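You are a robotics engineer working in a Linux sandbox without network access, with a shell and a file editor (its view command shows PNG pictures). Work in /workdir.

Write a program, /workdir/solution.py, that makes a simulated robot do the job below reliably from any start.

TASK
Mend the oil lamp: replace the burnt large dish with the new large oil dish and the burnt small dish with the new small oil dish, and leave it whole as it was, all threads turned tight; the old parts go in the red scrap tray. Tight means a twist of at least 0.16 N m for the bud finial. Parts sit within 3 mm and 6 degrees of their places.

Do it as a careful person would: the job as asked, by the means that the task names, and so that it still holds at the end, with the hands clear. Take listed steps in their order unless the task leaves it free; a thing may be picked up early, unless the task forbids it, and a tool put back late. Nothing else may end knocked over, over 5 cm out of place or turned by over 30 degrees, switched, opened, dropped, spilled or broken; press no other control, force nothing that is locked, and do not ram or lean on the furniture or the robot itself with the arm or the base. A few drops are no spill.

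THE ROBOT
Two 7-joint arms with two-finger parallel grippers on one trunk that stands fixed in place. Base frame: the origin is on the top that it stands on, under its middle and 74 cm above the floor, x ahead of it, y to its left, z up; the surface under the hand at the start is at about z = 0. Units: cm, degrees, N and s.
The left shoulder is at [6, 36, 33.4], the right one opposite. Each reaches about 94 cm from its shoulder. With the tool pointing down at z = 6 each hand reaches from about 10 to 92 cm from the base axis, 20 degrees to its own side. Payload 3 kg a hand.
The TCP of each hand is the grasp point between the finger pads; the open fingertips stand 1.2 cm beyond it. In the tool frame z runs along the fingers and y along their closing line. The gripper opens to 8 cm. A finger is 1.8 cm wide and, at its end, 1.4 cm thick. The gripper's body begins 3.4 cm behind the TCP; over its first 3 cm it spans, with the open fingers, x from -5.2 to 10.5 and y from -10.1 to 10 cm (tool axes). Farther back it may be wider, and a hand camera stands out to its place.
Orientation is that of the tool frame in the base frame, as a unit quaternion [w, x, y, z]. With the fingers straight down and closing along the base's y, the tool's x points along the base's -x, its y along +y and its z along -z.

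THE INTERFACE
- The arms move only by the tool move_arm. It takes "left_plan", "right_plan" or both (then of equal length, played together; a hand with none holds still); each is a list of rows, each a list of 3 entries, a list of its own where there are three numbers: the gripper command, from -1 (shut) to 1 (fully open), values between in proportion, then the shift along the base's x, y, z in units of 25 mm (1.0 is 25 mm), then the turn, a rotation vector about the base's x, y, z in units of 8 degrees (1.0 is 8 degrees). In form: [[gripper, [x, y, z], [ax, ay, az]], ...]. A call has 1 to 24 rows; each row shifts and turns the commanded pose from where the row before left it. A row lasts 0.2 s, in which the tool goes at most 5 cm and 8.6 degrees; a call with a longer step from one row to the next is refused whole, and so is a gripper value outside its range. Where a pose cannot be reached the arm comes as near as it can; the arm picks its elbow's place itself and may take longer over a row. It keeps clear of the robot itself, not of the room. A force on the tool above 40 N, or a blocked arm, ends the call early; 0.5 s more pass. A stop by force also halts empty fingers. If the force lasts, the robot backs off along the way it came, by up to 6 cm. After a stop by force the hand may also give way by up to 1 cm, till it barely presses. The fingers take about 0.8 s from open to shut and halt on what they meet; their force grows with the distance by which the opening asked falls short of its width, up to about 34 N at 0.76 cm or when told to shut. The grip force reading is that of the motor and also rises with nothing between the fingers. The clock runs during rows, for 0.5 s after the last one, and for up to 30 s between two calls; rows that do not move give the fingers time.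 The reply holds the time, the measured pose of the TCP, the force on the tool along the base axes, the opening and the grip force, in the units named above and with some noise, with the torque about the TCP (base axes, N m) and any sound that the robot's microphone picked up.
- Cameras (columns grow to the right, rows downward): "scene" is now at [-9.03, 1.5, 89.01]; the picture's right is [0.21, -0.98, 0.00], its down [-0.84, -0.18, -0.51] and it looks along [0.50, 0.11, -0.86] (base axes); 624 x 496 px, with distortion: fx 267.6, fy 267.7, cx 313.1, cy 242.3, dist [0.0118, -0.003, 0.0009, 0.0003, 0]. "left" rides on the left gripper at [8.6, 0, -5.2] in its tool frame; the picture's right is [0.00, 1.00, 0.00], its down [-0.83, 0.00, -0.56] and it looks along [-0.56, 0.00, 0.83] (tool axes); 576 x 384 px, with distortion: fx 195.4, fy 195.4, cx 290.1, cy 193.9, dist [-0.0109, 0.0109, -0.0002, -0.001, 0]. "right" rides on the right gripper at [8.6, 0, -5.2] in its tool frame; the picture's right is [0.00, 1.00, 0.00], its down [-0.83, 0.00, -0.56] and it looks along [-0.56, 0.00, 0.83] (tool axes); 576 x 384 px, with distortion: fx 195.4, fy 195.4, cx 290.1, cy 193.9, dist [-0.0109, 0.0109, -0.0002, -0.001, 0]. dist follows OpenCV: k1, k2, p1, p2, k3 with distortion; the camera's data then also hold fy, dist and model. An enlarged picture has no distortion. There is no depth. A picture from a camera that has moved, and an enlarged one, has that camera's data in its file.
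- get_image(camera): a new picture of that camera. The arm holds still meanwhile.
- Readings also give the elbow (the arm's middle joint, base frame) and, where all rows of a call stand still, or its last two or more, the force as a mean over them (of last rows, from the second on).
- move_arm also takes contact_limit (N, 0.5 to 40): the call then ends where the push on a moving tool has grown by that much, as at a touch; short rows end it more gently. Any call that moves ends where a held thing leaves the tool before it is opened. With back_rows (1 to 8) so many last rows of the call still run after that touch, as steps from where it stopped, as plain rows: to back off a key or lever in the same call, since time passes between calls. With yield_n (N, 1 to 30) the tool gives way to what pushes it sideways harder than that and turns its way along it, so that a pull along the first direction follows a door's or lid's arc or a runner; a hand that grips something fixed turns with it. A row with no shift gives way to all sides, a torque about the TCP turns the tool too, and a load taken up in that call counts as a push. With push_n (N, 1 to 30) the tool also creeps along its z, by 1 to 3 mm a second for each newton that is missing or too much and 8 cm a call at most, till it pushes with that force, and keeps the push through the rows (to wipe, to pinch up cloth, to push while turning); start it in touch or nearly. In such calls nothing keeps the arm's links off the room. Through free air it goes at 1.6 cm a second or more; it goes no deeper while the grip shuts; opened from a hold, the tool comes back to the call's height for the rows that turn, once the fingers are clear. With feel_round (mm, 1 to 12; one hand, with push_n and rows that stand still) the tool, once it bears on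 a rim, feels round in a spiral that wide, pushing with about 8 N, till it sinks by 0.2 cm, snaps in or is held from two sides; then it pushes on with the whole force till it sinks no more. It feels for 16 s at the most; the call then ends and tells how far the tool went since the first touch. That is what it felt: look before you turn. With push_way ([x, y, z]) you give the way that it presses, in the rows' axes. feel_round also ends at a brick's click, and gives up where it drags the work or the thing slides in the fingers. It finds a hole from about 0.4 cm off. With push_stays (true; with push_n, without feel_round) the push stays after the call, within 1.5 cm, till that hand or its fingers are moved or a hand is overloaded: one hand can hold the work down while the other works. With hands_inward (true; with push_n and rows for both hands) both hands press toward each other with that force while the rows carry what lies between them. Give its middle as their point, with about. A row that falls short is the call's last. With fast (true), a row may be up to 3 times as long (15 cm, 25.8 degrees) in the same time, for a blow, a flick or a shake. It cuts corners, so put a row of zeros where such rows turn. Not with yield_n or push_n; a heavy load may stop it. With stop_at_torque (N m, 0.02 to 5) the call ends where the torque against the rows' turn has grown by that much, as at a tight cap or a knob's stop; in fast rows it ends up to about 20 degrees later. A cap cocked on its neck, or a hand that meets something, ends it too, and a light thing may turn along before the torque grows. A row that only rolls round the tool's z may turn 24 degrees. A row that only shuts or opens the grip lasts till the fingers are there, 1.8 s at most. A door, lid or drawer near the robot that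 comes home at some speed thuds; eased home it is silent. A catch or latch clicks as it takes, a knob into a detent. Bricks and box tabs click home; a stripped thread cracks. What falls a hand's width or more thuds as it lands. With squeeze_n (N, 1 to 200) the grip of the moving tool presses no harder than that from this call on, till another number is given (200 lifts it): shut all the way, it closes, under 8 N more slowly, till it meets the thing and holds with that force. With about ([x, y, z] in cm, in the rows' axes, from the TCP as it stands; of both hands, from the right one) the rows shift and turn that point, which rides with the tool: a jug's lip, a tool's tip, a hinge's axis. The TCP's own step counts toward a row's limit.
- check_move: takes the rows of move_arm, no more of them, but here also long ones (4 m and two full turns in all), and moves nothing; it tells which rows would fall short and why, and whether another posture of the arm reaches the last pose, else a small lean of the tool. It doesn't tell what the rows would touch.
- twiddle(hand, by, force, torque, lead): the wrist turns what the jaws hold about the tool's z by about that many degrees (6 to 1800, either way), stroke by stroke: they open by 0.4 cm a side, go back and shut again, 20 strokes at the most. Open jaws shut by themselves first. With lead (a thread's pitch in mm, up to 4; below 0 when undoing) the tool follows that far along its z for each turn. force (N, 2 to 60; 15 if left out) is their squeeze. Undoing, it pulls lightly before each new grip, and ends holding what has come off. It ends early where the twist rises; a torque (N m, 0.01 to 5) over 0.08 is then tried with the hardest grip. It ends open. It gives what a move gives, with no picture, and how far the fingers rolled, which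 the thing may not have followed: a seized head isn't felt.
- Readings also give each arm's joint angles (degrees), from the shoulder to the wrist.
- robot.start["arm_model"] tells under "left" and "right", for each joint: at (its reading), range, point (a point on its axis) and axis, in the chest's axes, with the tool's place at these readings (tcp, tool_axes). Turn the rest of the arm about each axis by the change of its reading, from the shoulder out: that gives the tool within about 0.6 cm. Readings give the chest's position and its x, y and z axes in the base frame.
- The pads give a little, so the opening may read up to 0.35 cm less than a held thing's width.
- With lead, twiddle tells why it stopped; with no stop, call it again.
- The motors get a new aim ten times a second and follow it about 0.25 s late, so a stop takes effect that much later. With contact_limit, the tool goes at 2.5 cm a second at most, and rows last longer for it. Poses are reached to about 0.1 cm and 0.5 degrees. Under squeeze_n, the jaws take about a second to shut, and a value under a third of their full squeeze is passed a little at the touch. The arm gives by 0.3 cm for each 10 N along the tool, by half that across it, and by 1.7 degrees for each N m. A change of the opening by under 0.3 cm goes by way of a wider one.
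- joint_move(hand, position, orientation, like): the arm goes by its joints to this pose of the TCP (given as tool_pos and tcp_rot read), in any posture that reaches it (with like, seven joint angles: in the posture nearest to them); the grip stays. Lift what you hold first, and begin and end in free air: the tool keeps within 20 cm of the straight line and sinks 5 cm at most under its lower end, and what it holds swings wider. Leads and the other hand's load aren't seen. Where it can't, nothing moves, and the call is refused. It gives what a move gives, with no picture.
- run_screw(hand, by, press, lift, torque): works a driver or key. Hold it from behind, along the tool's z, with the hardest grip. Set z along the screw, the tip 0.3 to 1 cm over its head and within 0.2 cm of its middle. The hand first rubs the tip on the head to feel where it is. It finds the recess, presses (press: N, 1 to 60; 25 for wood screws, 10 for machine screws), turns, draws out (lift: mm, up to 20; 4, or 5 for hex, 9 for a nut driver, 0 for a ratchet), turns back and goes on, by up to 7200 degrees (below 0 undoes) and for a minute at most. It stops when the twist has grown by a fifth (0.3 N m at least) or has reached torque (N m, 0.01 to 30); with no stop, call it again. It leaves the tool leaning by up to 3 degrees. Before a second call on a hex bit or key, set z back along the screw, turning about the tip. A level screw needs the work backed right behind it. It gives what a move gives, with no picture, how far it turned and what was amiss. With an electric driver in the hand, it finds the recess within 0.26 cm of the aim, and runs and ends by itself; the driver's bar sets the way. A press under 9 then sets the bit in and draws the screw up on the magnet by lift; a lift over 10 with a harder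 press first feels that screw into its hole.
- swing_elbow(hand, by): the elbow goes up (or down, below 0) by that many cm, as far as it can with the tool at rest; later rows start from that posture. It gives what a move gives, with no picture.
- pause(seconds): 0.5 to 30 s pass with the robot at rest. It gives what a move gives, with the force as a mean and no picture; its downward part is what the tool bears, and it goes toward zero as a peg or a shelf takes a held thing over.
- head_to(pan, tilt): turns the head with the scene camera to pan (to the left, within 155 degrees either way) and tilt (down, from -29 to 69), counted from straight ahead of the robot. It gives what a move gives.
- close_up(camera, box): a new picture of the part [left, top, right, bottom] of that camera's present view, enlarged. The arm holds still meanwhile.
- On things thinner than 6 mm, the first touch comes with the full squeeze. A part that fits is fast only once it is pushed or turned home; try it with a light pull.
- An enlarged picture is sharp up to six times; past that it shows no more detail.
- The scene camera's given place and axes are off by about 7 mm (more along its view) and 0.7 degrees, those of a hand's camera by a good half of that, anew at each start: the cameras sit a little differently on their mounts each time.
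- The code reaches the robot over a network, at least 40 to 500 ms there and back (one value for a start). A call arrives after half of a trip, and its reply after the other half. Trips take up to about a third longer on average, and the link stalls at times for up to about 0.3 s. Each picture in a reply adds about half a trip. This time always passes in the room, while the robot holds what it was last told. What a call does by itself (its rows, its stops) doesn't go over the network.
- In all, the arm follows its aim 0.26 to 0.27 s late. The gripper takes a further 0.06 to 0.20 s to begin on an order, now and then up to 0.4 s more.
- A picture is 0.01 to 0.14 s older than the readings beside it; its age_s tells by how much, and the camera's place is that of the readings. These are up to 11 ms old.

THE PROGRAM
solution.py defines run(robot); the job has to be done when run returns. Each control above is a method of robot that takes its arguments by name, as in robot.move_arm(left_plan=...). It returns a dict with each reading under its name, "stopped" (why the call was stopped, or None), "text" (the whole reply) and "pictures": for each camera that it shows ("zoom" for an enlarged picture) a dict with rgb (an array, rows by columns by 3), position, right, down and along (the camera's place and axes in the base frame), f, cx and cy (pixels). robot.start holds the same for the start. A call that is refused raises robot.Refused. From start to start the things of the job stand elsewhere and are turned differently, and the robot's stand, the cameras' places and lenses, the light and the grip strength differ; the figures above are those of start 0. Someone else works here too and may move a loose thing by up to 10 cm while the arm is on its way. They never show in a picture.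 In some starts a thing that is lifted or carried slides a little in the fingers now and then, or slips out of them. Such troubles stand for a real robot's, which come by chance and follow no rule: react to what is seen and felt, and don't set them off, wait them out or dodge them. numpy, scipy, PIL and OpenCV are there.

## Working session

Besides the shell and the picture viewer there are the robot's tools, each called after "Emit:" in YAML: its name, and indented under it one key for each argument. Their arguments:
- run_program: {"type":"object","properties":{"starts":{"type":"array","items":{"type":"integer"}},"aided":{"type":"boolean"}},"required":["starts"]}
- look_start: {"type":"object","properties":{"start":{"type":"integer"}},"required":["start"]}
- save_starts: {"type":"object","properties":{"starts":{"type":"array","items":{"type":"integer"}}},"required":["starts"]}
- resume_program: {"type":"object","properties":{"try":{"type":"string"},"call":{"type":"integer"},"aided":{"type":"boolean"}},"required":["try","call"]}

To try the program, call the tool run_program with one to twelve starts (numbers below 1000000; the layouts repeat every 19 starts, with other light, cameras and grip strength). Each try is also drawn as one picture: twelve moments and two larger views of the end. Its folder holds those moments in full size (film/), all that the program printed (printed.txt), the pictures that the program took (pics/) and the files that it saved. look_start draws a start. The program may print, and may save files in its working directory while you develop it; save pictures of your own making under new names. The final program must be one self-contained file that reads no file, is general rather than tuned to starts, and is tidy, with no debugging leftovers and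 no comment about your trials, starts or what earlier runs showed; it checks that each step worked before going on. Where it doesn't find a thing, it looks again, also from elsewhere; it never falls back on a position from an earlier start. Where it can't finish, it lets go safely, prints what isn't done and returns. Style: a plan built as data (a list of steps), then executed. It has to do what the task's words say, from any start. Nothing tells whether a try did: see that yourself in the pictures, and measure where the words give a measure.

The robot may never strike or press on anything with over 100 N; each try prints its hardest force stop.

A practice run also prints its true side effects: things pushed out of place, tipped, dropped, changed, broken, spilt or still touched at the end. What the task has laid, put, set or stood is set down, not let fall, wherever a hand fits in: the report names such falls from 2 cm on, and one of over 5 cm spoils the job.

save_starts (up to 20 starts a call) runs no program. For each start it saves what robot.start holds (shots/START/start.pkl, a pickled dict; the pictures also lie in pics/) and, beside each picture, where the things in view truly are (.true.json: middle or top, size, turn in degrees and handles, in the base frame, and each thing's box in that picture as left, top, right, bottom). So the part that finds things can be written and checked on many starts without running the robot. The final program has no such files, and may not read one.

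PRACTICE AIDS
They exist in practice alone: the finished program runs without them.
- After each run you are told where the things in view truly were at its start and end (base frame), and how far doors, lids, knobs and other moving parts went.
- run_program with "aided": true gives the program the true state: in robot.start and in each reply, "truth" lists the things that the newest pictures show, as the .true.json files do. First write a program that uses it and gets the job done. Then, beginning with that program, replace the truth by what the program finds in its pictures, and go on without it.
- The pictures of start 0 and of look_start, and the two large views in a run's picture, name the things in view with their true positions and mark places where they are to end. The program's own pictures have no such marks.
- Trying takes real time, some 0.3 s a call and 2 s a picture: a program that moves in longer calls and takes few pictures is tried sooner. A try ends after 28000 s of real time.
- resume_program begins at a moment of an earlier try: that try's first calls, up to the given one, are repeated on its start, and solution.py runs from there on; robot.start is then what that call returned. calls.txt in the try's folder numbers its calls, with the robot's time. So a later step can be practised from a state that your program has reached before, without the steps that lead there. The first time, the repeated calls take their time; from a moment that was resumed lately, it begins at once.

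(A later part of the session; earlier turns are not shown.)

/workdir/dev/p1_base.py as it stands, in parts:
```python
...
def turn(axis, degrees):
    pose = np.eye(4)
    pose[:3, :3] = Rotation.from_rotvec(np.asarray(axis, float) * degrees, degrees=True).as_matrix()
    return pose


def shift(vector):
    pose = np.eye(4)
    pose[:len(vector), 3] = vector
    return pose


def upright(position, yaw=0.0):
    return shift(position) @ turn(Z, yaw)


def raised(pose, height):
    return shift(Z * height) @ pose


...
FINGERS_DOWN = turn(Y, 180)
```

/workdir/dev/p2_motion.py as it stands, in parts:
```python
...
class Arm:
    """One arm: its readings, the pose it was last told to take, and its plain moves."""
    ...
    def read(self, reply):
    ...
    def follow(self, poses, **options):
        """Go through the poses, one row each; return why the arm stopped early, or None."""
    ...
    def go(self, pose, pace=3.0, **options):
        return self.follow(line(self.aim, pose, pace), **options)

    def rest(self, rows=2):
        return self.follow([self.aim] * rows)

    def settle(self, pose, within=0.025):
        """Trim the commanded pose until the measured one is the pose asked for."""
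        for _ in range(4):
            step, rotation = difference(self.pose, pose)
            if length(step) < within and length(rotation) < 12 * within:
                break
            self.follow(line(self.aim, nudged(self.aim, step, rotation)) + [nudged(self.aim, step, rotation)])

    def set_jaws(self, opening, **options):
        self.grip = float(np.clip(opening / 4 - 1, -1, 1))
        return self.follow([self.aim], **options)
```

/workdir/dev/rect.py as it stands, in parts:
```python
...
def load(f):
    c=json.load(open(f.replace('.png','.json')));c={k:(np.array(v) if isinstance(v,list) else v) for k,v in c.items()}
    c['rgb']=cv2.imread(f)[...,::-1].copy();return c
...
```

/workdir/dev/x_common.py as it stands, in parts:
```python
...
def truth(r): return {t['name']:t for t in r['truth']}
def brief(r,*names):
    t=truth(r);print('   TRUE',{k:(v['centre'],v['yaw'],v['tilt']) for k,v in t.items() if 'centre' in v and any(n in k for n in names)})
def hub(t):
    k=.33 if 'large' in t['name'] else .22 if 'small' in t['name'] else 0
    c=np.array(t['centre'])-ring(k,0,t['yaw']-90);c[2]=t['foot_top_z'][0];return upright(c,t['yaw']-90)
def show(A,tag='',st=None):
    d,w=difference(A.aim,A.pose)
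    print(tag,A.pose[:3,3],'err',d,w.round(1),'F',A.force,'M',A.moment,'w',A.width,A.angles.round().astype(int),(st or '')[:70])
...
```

View /workdir/pics/m.png

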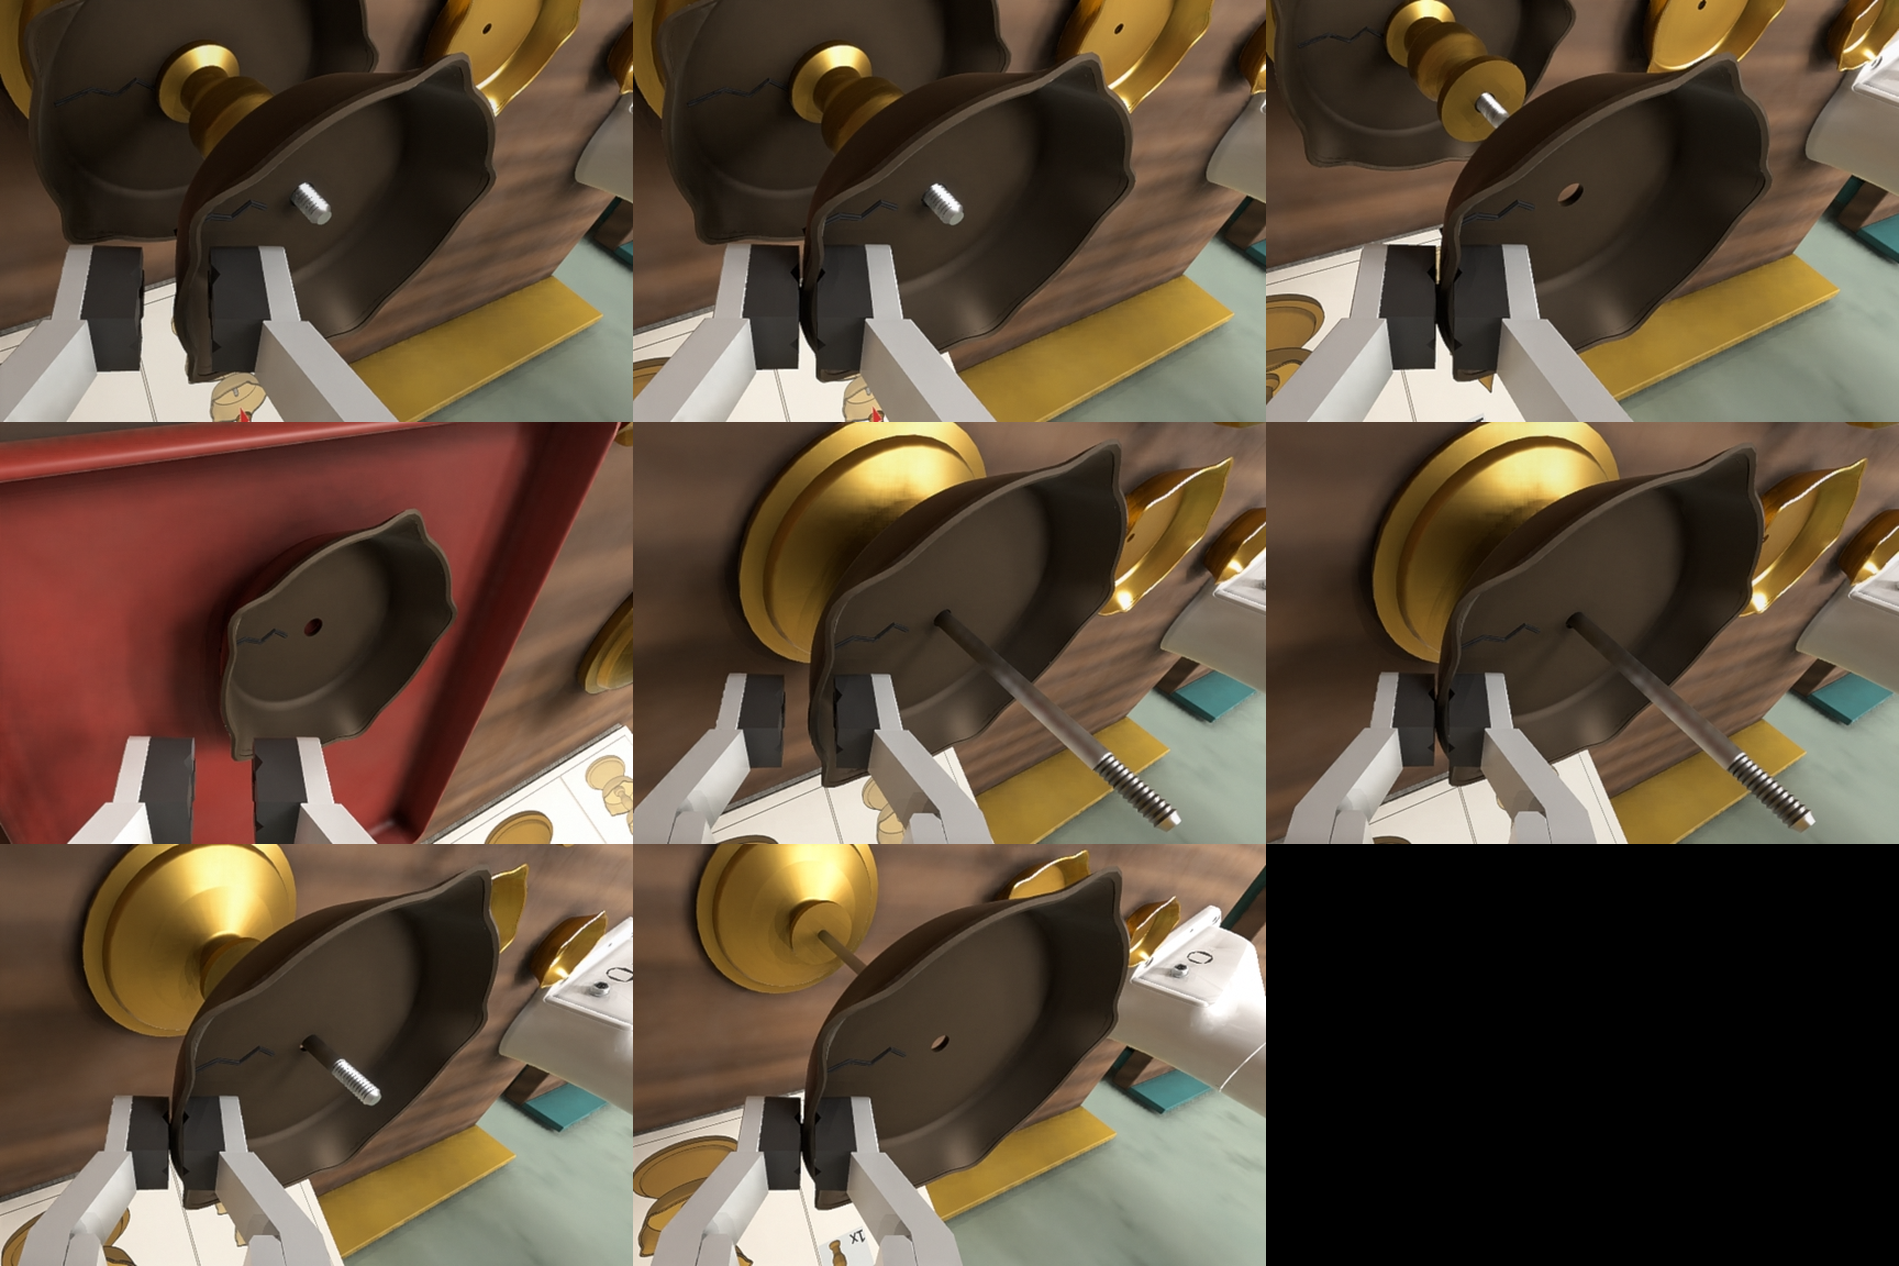

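```bash
cd /workdir
cat > dev/e1.py <<'E'
def run(robot):
    A=Arm(robot,'right');A.grip=-1.0
    T=truth(robot.get_image(camera='scene'))
    p=hub(T['oil lamp foot'])[:3,3]
    def st(*n): brief(robot.get_image(camera='right'),*n)
    def D(q,s): return upright(q,s)@FINGERS_DOWN
    def roll(deg,dz=0,per=20,**k):
        n=int(np.ceil(abs(deg)/per));a=A.aim
        return A.follow([raised(a,dz*i/n)@turn(Z,deg*i/n) for i in range(1,n+1)],**k)
    H=D(p+Z*15,220)
    for off in ([.3,0],[.2,0],[-.2,0],[0,.2],[0,-.2],[0,0]):
        A.go(shift(off)@H);A.settle(shift(off)@H,.04)
        show(A,f'down {off}',A.go(raised(A.aim,-1.2),.1,contact_limit=2.5))
        if off!=[0,0]: A.go(raised(A.aim,.8))
    st('finial')
    for i in range(10):
        s=roll(270,-.075,stop_at_torque=.1);show(A,'cw',s)
        if i in (0,1) or s: st('finial','foot','burnt')
        if s: break
        A.set_jaws(3.5);roll(-270,per=23);A.set_jaws(0,squeeze_n=200)
    for i in range(8):
        s=roll(3,per=1.5);r=A.read(robot.pause(seconds=.5));print(A.moment,A.angles[6],r.get('sound'))
        if abs(A.moment[2])>.33: break
    print(r['text'][-400:])
    st('finial','foot','burnt')
E
cat dev/p1_base.py dev/p2_motion.py dev/x_common.py dev/e1.py > solution.py
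```

```text
(no output)
```

Emit:
resume_program:
  try: "005_start1"
  call: 16
  aided: true

```text
start 1: the program ran to its end; ended at 330 s after 90 calls; force stops 0; side effects: ol bud is still touched; picture: runs/009_start1/film.png
truly, at the start (base frame, cm): oil lamp foot middle [37.8, -13.3, 5.7], turned -52.0 degrees; large oil dish middle [22.0, 3.3, 1.0], turned 88.0 degrees; lamp stem middle [37.8, -13.3, 7.5], turned -52.0 degrees; small oil dish middle [7.0, 20.0, 1.0], turned 108.0 degrees; bud finial middle [37.8, -13.3, 13.5], turned -52.0 degrees; burnt large dish middle [37.6, -13.5, 5.4], turned -52.0 degrees; burnt small dish middle [37.6, -13.4, 11.3], turned -52.0 degrees; scrap top [56.6, -36.8, 0.4], turned -45.0 degrees; leaflet middle [63.0, -0.1, 13.3], turned -42.0 degrees; red scrap tray middle [56.6, -36.8, 1.1], turned -45.0 degrees
truly, at the end (base frame, cm): oil lamp foot middle [37.8, -13.3, 5.7], turned -53.0 degrees; large oil dish middle [22.0, 3.3, 1.0], turned 88.0 degrees; lamp stem middle [37.8, -13.3, 7.5], turned -53.0 degrees; small oil dish middle [7.0, 20.0, 1.0], turned 108.0 degrees; bud finial middle [37.8, -13.3, 13.5], turned -136.0 degrees; burnt large dish middle [37.5, -13.5, 5.4], turned -53.0 degrees; burnt small dish middle [37.5, -13.4, 11.3], turned -53.0 degrees; leaflet middle [63.0, -0.1, 13.3], turned -42.0 degrees; red scrap tray middle [56.6, -36.8, 1.1], turned -45.0 degrees
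-52.0, 0)}
cw [ 37.83 -13.36  14.55] err [ 0.08 -0.04 -0.13] [-0.3  0.3 -0.4] F [-1.4 -3.   3. ] M [-0.01  0.03  0.02] w 2.42 [ 12  -6  24 158   4  28  83] 
   TRUE {'oil lamp foot': ([37.8, -13.3, 5.7], -52.0, 0), 'bud finial': ([37.8, -13.3, 14.0], -60.0, 0), 'burnt large dish': ([37.5, -13.6, 5.4], -52.0, 0), 'burnt small dish': ([37.6, -13.5, 11.3], -52.0, 0)}
cw [ 37.81 -13.35  14.42] err [ 0.06 -0.03 -0.19] [-0.3  0.2 -0.2] F [ 3.3 -0.4 -0.4] M [-0.03  0.01 -0.01] w 2.44 [ 13  -5  24 158   4  27  83] 
cw [ 37.79 -13.34  14.29] err [ 0.04 -0.02 -0.24] [-0.1  0.2  0.1] F [0.  0.2 0.3] M [ 0.02  0.   -0.01] w 2.44 [ 13  -5  23 158   4  27  83] 
cw [ 37.78 -13.31  14.16] err [ 0.03  0.01 -0.3 ] [-0.2  0.1 -0.3] F [-1.4 -0.7  2.4] M [ 0.02  0.01 -0.05] w 2.44 [ 14  -5  22 158   4  27  84] 
cw [ 37.8  -13.33  14.01] err [ 0.05 -0.01 -0.37] [-0.3  0.1 -0.3] F [ 0.  -0.5 -0.5] M [-0.06  0.   -0.04] w 2.42 [ 14  -4  22 158   3  26  84] 
cw [ 37.8  -13.33  13.89] err [ 0.05 -0.01 -0.42] [-0.3 -0.1 -0.7] F [ 2.8 -1.2  3.8] M [-0.05  0.04 -0.03] w 2.4 [ 14  -4  22 158   3  26  84] 
cw [ 37.76 -13.33  13.74] err [ 0.01 -0.01 -0.49] [-0.1  0.2 -0.7] F [ 0.1 -1.   3.3] M [ 0.03  0.03 -0.03] w 2.43 [ 14  -4  22 158   3  26  84] 
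cw [ 37.78 -13.34  13.6 ] err [0. 0. 0.] [0. 0. 0.] F [ 0.  -0.7 -0.1] M [-0.02  0.    0.1 ] w 2.41 [ 17  -4  19 158   2  25  45] stopped in row 14 (right hand): the torque grew by the amount asked; t
   TRUE {'oil lamp foot': ([37.8, -13.3, 5.7], -53.0, 0), 'bud finial': ([37.8, -13.3, 13.5], -112.0, 0), 'burnt large dish': ([37.5, -13.5, 5.4], -52.0, 0), 'burnt small dish': ([37.5, -13.4, 11.3], -52.0, 0)}
[-0.01 -0.04  0.06] 47.6 None
[-0.01  0.04  0.1 ] 50.6 None
[0.   0.01 0.06] 53.6 None
[-0.04 -0.03  0.15] 56.8 None
[-0.03  0.03  0.11] 59.5 None
[ 0.03 -0.01  0.07] 62.5 None
[-0.02  0.02  0.18] 65.4 None
[-0.04 -0.03  0.19] 68.2 None
5, -0.4, 0.1]
right_mean force: [-0.07, -0.21, 0.11]
right_moment: [-0.04, -0.03, 0.19]
right_grip_width: 2.41
right_gripper_force: 30.6
right_joint angles: [15.6, -3.7, 20.6, 158.0, 2.6, 25.5, 68.2]
right_elbow: [10.88, -31.54, 65.5]
chest position: [0.01, 0.01, 33.4]
chest axes: [[1.0, 0.0, 0.0], [0.0, 1.0, 0.0], [0.0, 0.0, 1.0]]
head pan, tilt: [-10.9, 65.9]
stops so far: 1, the hardest at 40 N
   TRUE {'oil lamp foot': ([37.8, -13.3, 5.7], -53.0, 0), 'bud finial': ([37.8, -13.3, 13.5], -136.0, 0), 'burnt large dish': ([37.5, -13.5, 5.4], -53.0, 0), 'burnt small dish': ([37.5, -13.4, 11.3], -53.0, 0)}
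```

```bash
cd /workdir; head -9 runs/009_start1/printed.txt | cut -c1-200; sed -n '50,110p' runs/009_start1/calls.txt | tr '\n' ';'
```

```text
down [0.3, 0] [ 38.09 -13.33  14.6 ] err [0. 0. 0.] [0. 0. 0.] F [-0.5  0.7 -0.7] M [0.02 0.03 0.01] w 2.47 [  32   -5    3  157    1   28 -185] stopped in row 7 (right hand): the force on the tool ch
down [0.2, 0] [ 38.05 -13.35  14.6 ] err [0. 0. 0.] [0. 0. 0.] F [-0.1 -0.9 -0.5] M [ 0.02  0.01 -0.06] w 2.47 [  32   -5    3  158    1   28 -186] stopped in row 6 (right hand): the force on the tool
down [-0.2, 0] [ 37.72 -13.38  14.43] err [0. 0. 0.] [0. 0. 0.] F [ 3.5 -0.7 -3. ] M [0.08 0.08 0.03] w 2.41 [  32   -5    3  158    1   27 -185] stopped in row 7 (right hand): the force on the tool c
down [0, 0.2] [ 37.8  -13.11  14.66] err [0. 0. 0.] [0. 0. 0.] F [-0.1 -0.3  0.1] M [0.01 0.   0.  ] w 2.41 [  32   -5    4  158    0   28 -184] stopped in row 6 (right hand): the force on the tool ch
down [0, -0.2] [ 37.74 -13.37  14.57] err [0. 0. 0.] [0. 0. 0.] F [-4.1  5.8 -1.6] M [-0.12 -0.11  0.01] w 2.41 [  32   -5    4  158    0   27 -184] stopped in row 6 (right hand): the force on the too
down [0, 0] [ 37.75 -13.32  14.83] err [0. 0. 0.] [0. 0. 0.] F [-0.8 -0.4 -1. ] M [-0.02  0.04 -0.01] w 2.43 [  32   -6    3  158    1   28 -185] stopped in row 4 (right hand): the force on the tool c
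   TRUE {'bud finial': ([37.8, -13.3, 14.3], 120.0, 0)}
cw [ 37.86 -13.4   14.6 ] err [ 0.11 -0.08 -0.16] [-0.3  0.2  0.7] F [ 4.7 -3.5 -2.5] M [ 0.01 -0.03  0.02] w 2.43 [ 11  -6  25 158   4  28  82] 
   TRUE {'oil lamp foot': ([37.8, -13.4, 5.7], -52.0, 0), 'bud finial': ([37.8, -13.3, 14.1], -149.0, 0), 'burnt large dish': ([37.6, -13.6, 5.4], -52.0, 0), 'burnt small dish': ([37.6, -13.5, 11.3], 
50 234.6 s move_arm;51 235.6 s move_arm;52 237.0 s move_arm;53 237.1 s get_image;54 240.6 s move_arm;55 240.7 s get_image;56 242.2 s move_arm;57 245.2 s move_arm;58 246.5 s move_arm;59 249.9 s move_arm;60 250.0 s get_image;61 252.1 s move_arm;62 255.1 s move_arm;63 256.3 s move_arm;64 259.8 s move_arm;65 260.8 s move_arm;66 263.9 s move_arm;67 264.9 s move_arm;68 268.4 s move_arm;69 269.5 s move_arm;70 272.5 s move_arm;71 273.7 s move_arm;72 277.2 s move_arm;73 278.7 s move_arm;74 281.7 s move_arm;75 282.9 s move_arm;76 286.4 s move_arm;77 287.4 s move_arm;78 290.5 s move_arm;79 291.5 s move_arm;80 295.0 s move_arm;81 296.0 s move_arm;82 299.0 s move_arm;83 300.1 s move_arm;84 303.5 s move_arm;85 304.6 s move_arm;86 307.7 s move_arm;87 308.7 s move_arm;88 312.0 s move_arm;89 312.1 s get_image;90 313.2 s move_arm;91 314.3 s pause;92 315.4 s move_arm;93 316.5 s pause;94 317.5 s move_arm;95 318.6 s pause;96 319.7 s move_arm;97 320.8 s pause;98 321.8 s move_arm;99 322.9 s pause;100 324.1 s move_arm;101 325.2 s pause;102 326.2 s move_arm;103 327.3 s pause;104 328.4 s move_arm;105 329.5 s pause;106 329.6 s get_image;
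```

```bash
cd /workdir; cat > dev/e1.py <<'E'
def run(robot):
    A=Arm(robot,'right');A.grip=-1.0
    def st(*n): brief(robot.get_image(camera='right'),*n)
    def roll(deg,dz=0,per=20,**k):
        n=int(np.ceil(abs(deg)/per));a=A.aim
        return A.follow([raised(a,dz*i/n)@turn(Z,deg*i/n) for i in range(1,n+1)],**k)
    def mz():
        m=[A.moment[2]]
        for i in range(3): A.rest(1);m.append(A.moment[2])
        return np.array(m)
    print(mz())
    for tq in (.2,.25,.3,.4,.55):
        A.set_jaws(3.5);roll(-45);A.set_jaws(0)
        q=A.angles[6]
        s=roll(45,per=4,stop_at_torque=tq);print(tq,'turned',A.angles[6]-q,s,mz());st('finial','foot','burnt small')
E
cat dev/p1_base.py dev/p2_motion.py dev/x_common.py dev/e1.py > solution.py
```

```text
(no output)
```

Emit:
resume_program:
  try: "009_start1"
  call: 105
  aided: true

```text
start 1: the program ran to its end; ended at 373 s after 43 calls; force stops 0; side effects: ol bud is still touched; picture: runs/010_start1/film.png
truly, at the start (base frame, cm): oil lamp foot middle [37.8, -13.3, 5.7], turned -52.0 degrees; large oil dish middle [22.0, 3.3, 1.0], turned 88.0 degrees; lamp stem middle [37.8, -13.3, 7.5], turned -52.0 degrees; small oil dish middle [7.0, 20.0, 1.0], turned 108.0 degrees; bud finial middle [37.8, -13.3, 13.5], turned -52.0 degrees; burnt large dish middle [37.6, -13.5, 5.4], turned -52.0 degrees; burnt small dish middle [37.6, -13.4, 11.3], turned -52.0 degrees; scrap top [56.6, -36.8, 0.4], turned -45.0 degrees; leaflet middle [63.0, -0.1, 13.3], turned -42.0 degrees; red scrap tray middle [56.6, -36.8, 1.1], turned -45.0 degrees
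truly, at the end (base frame, cm): oil lamp foot middle [37.8, -13.3, 5.7], turned -53.0 degrees; large oil dish middle [22.0, 3.3, 1.0], turned 88.0 degrees; lamp stem middle [37.8, -13.3, 7.5], turned -53.0 degrees; small oil dish middle [7.0, 20.0, 1.0], turned 108.0 degrees; bud finial middle [37.8, -13.3, 13.5], turned -148.0 degrees; burnt large dish middle [37.5, -13.5, 5.4], turned -53.0 degrees; burnt small dish middle [37.5, -13.4, 11.3], turned -53.0 degrees; leaflet middle [63.0, -0.1, 13.3], turned -42.0 degrees; red scrap tray middle [56.6, -36.8, 1.1], turned -45.0 degrees
[0.21 0.19 0.16 0.1 ]
0.2 turned 0.5999999999999979 stopped in row 2 (right hand): the torque grew by the amount asked; the commanded pose is now the measured one [-0.15 -0.15 -0.14 -0.09]
   TRUE {'oil lamp foot': ([37.8, -13.3, 5.7], -53.0, 0), 'bud finial': ([37.8, -13.3, 13.5], -137.0, 0), 'burnt small dish': ([37.5, -13.4, 11.3], -53.0, 0)}
0.25 turned 1.0 stopped in row 2 (right hand): the torque grew by the amount asked; the commanded pose is now the measured one [-0.27 -0.13 -0.16 -0.15]
   TRUE {'oil lamp foot': ([37.8, -13.3, 5.7], -53.0, 0), 'bud finial': ([37.8, -13.3, 13.5], -137.0, 0), 'burnt small dish': ([37.5, -13.4, 11.3], -53.0, 0)}
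0.3 turned 3.3000000000000043 stopped in row 3 (right hand): the torque grew by the amount asked; the commanded pose is now the measured one [-0.26 -0.2  -0.13 -0.04]
   TRUE {'oil lamp foot': ([37.8, -13.3, 5.7], -53.0, 0), 'bud finial': ([37.8, -13.3, 13.5], -140.0, 0), 'burnt small dish': ([37.5, -13.4, 11.3], -53.0, 0)}
0.4 turned 2.799999999999997 stopped in row 3 (right hand): the torque grew by the amount asked; the commanded pose is now the measured one [-0.25 -0.28 -0.09 -0.19]
   TRUE {'oil lamp foot': ([37.8, -13.3, 5.7], -53.0, 0), 'bud finial': ([37.8, -13.3, 13.5], -143.0, 0), 'burnt small dish': ([37.5, -13.4, 11.3], -53.0, 0)}
0.55 turned 44.400000000000006 None [0.19 0.18 0.12 0.06]
   TRUE {'oil lamp foot': ([37.8, -13.3, 5.7], -53.0, 0), 'bud finial': ([37.8, -13.3, 13.5], -148.0, 0), 'burnt small dish': ([37.5, -13.4, 11.3], -53.0, 0)}
```

Emit:
save_starts:
  starts: [19,20,21,22,23,24,25,26,27,28,29,30,31,32,33,34,35,36,37]

```text
shots/19: start.pkl, pics/000_scene.true.json, pics/000_right.true.json, pics/000_left.true.json
shots/20: start.pkl, pics/000_scene.true.json, pics/000_right.true.json, pics/000_left.true.json
shots/21: start.pkl, pics/000_scene.true.json, pics/000_right.true.json, pics/000_left.true.json
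shots/22: start.pkl, pics/000_scene.true.json, pics/000_right.true.json, pics/000_left.true.json
shots/23: start.pkl, pics/000_scene.true.json, pics/000_right.true.json, pics/000_left.true.json
shots/24: start.pkl, pics/000_scene.true.json, pics/000_right.true.json, pics/000_left.true.json
shots/25: start.pkl, pics/000_scene.true.json, pics/000_right.true.json, pics/000_left.true.json
shots/26: start.pkl, pics/000_scene.true.json, pics/000_right.true.json, pics/000_left.true.json
shots/27: start.pkl, pics/000_scene.true.json, pics/000_right.true.json, pics/000_left.true.json
shots/28: start.pkl, pics/000_scene.true.json, pics/000_right.true.json, pics/000_left.true.json
shots/29: start.pkl, pics/000_scene.true.json, pics/000_right.true.json, pics/000_left.true.json
shots/30: start.pkl, pics/000_scene.true.json, pics/000_right.true.json, pics/000_left.true.json
shots/31: start.pkl, pics/000_scene.true.json, pics/000_right.true.json, pics/000_left.true.json
shots/32: start.pkl, pics/000_scene.true.json, pics/000_right.true.json, pics/000_left.true.json
shots/33: start.pkl, pics/000_scene.true.json, pics/000_right.true.json, pics/000_left.true.json
shots/34: start.pkl, pics/000_scene.true.json, pics/000_right.true.json, pics/000_left.true.json
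shots/35: start.pkl, pics/000_scene.true.json, pics/000_right.true.json, pics/000_left.true.json
shots/36: start.pkl, pics/000_scene.true.json, pics/000_right.true.json, pics/000_left.true.json
shots/37: start.pkl, pics/000_scene.true.json, pics/000_right.true.json, pics/000_left.true.json
```

```bash
cd /workdir
cat > dev/col.py <<'E'
import numpy as np,pickle,json,cv2
def proj(c,P):
    v=(P-c['position'])@np.array([c['right'],c['down'],c['along']]).T
    return c['f']*v[...,:2]/np.maximum(v[...,2:],1e-3)+[c['cx'],c['cy']]
out=[]
for i in (0,5,12,14,16,27):
    c=pickle.load(open(f'shots/{i}/start.pkl','rb'))['pictures']['scene']
    L=np.log(cv2.GaussianBlur(c['rgb'].astype('f4'),(0,0),.7)+6)
    x,y=np.meshgrid(np.arange(10,45),np.arange(-25,25));u=proj(c,np.dstack([x,y,0*x])).reshape(-1,2).astype(int)
    w=np.median(L[u[:,1],u[:,0]],0);print(i,np.exp(w)-6)
    L=L-w
    f=[L[...,1]*.8,(L[...,1]-L[...,2])*1.5,(L[...,0]-L[...,1])*2]
    out.append(np.hstack([c['rgb'][60:380,60:560,::-1]]+[cv2.applyColorMap(np.clip(128+a*128,0,255).astype('u1'),cv2.COLORMAP_JET)[60:380,60:560] for a in f]))
cv2.imwrite('pics/m.png',np.vstack(out))
E
python3 dev/col.py
```

```text
0 [78.93003  54.08764  39.401924]
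5 [99.368675 68.411064 47.80954 ]
12 [71.67229  48.640003 33.338287]
14 [86.18641  63.833763 45.85738 ]
16 [74.950775 58.03151  43.635212]
27 [85.57336  65.321686 48.277645]
```

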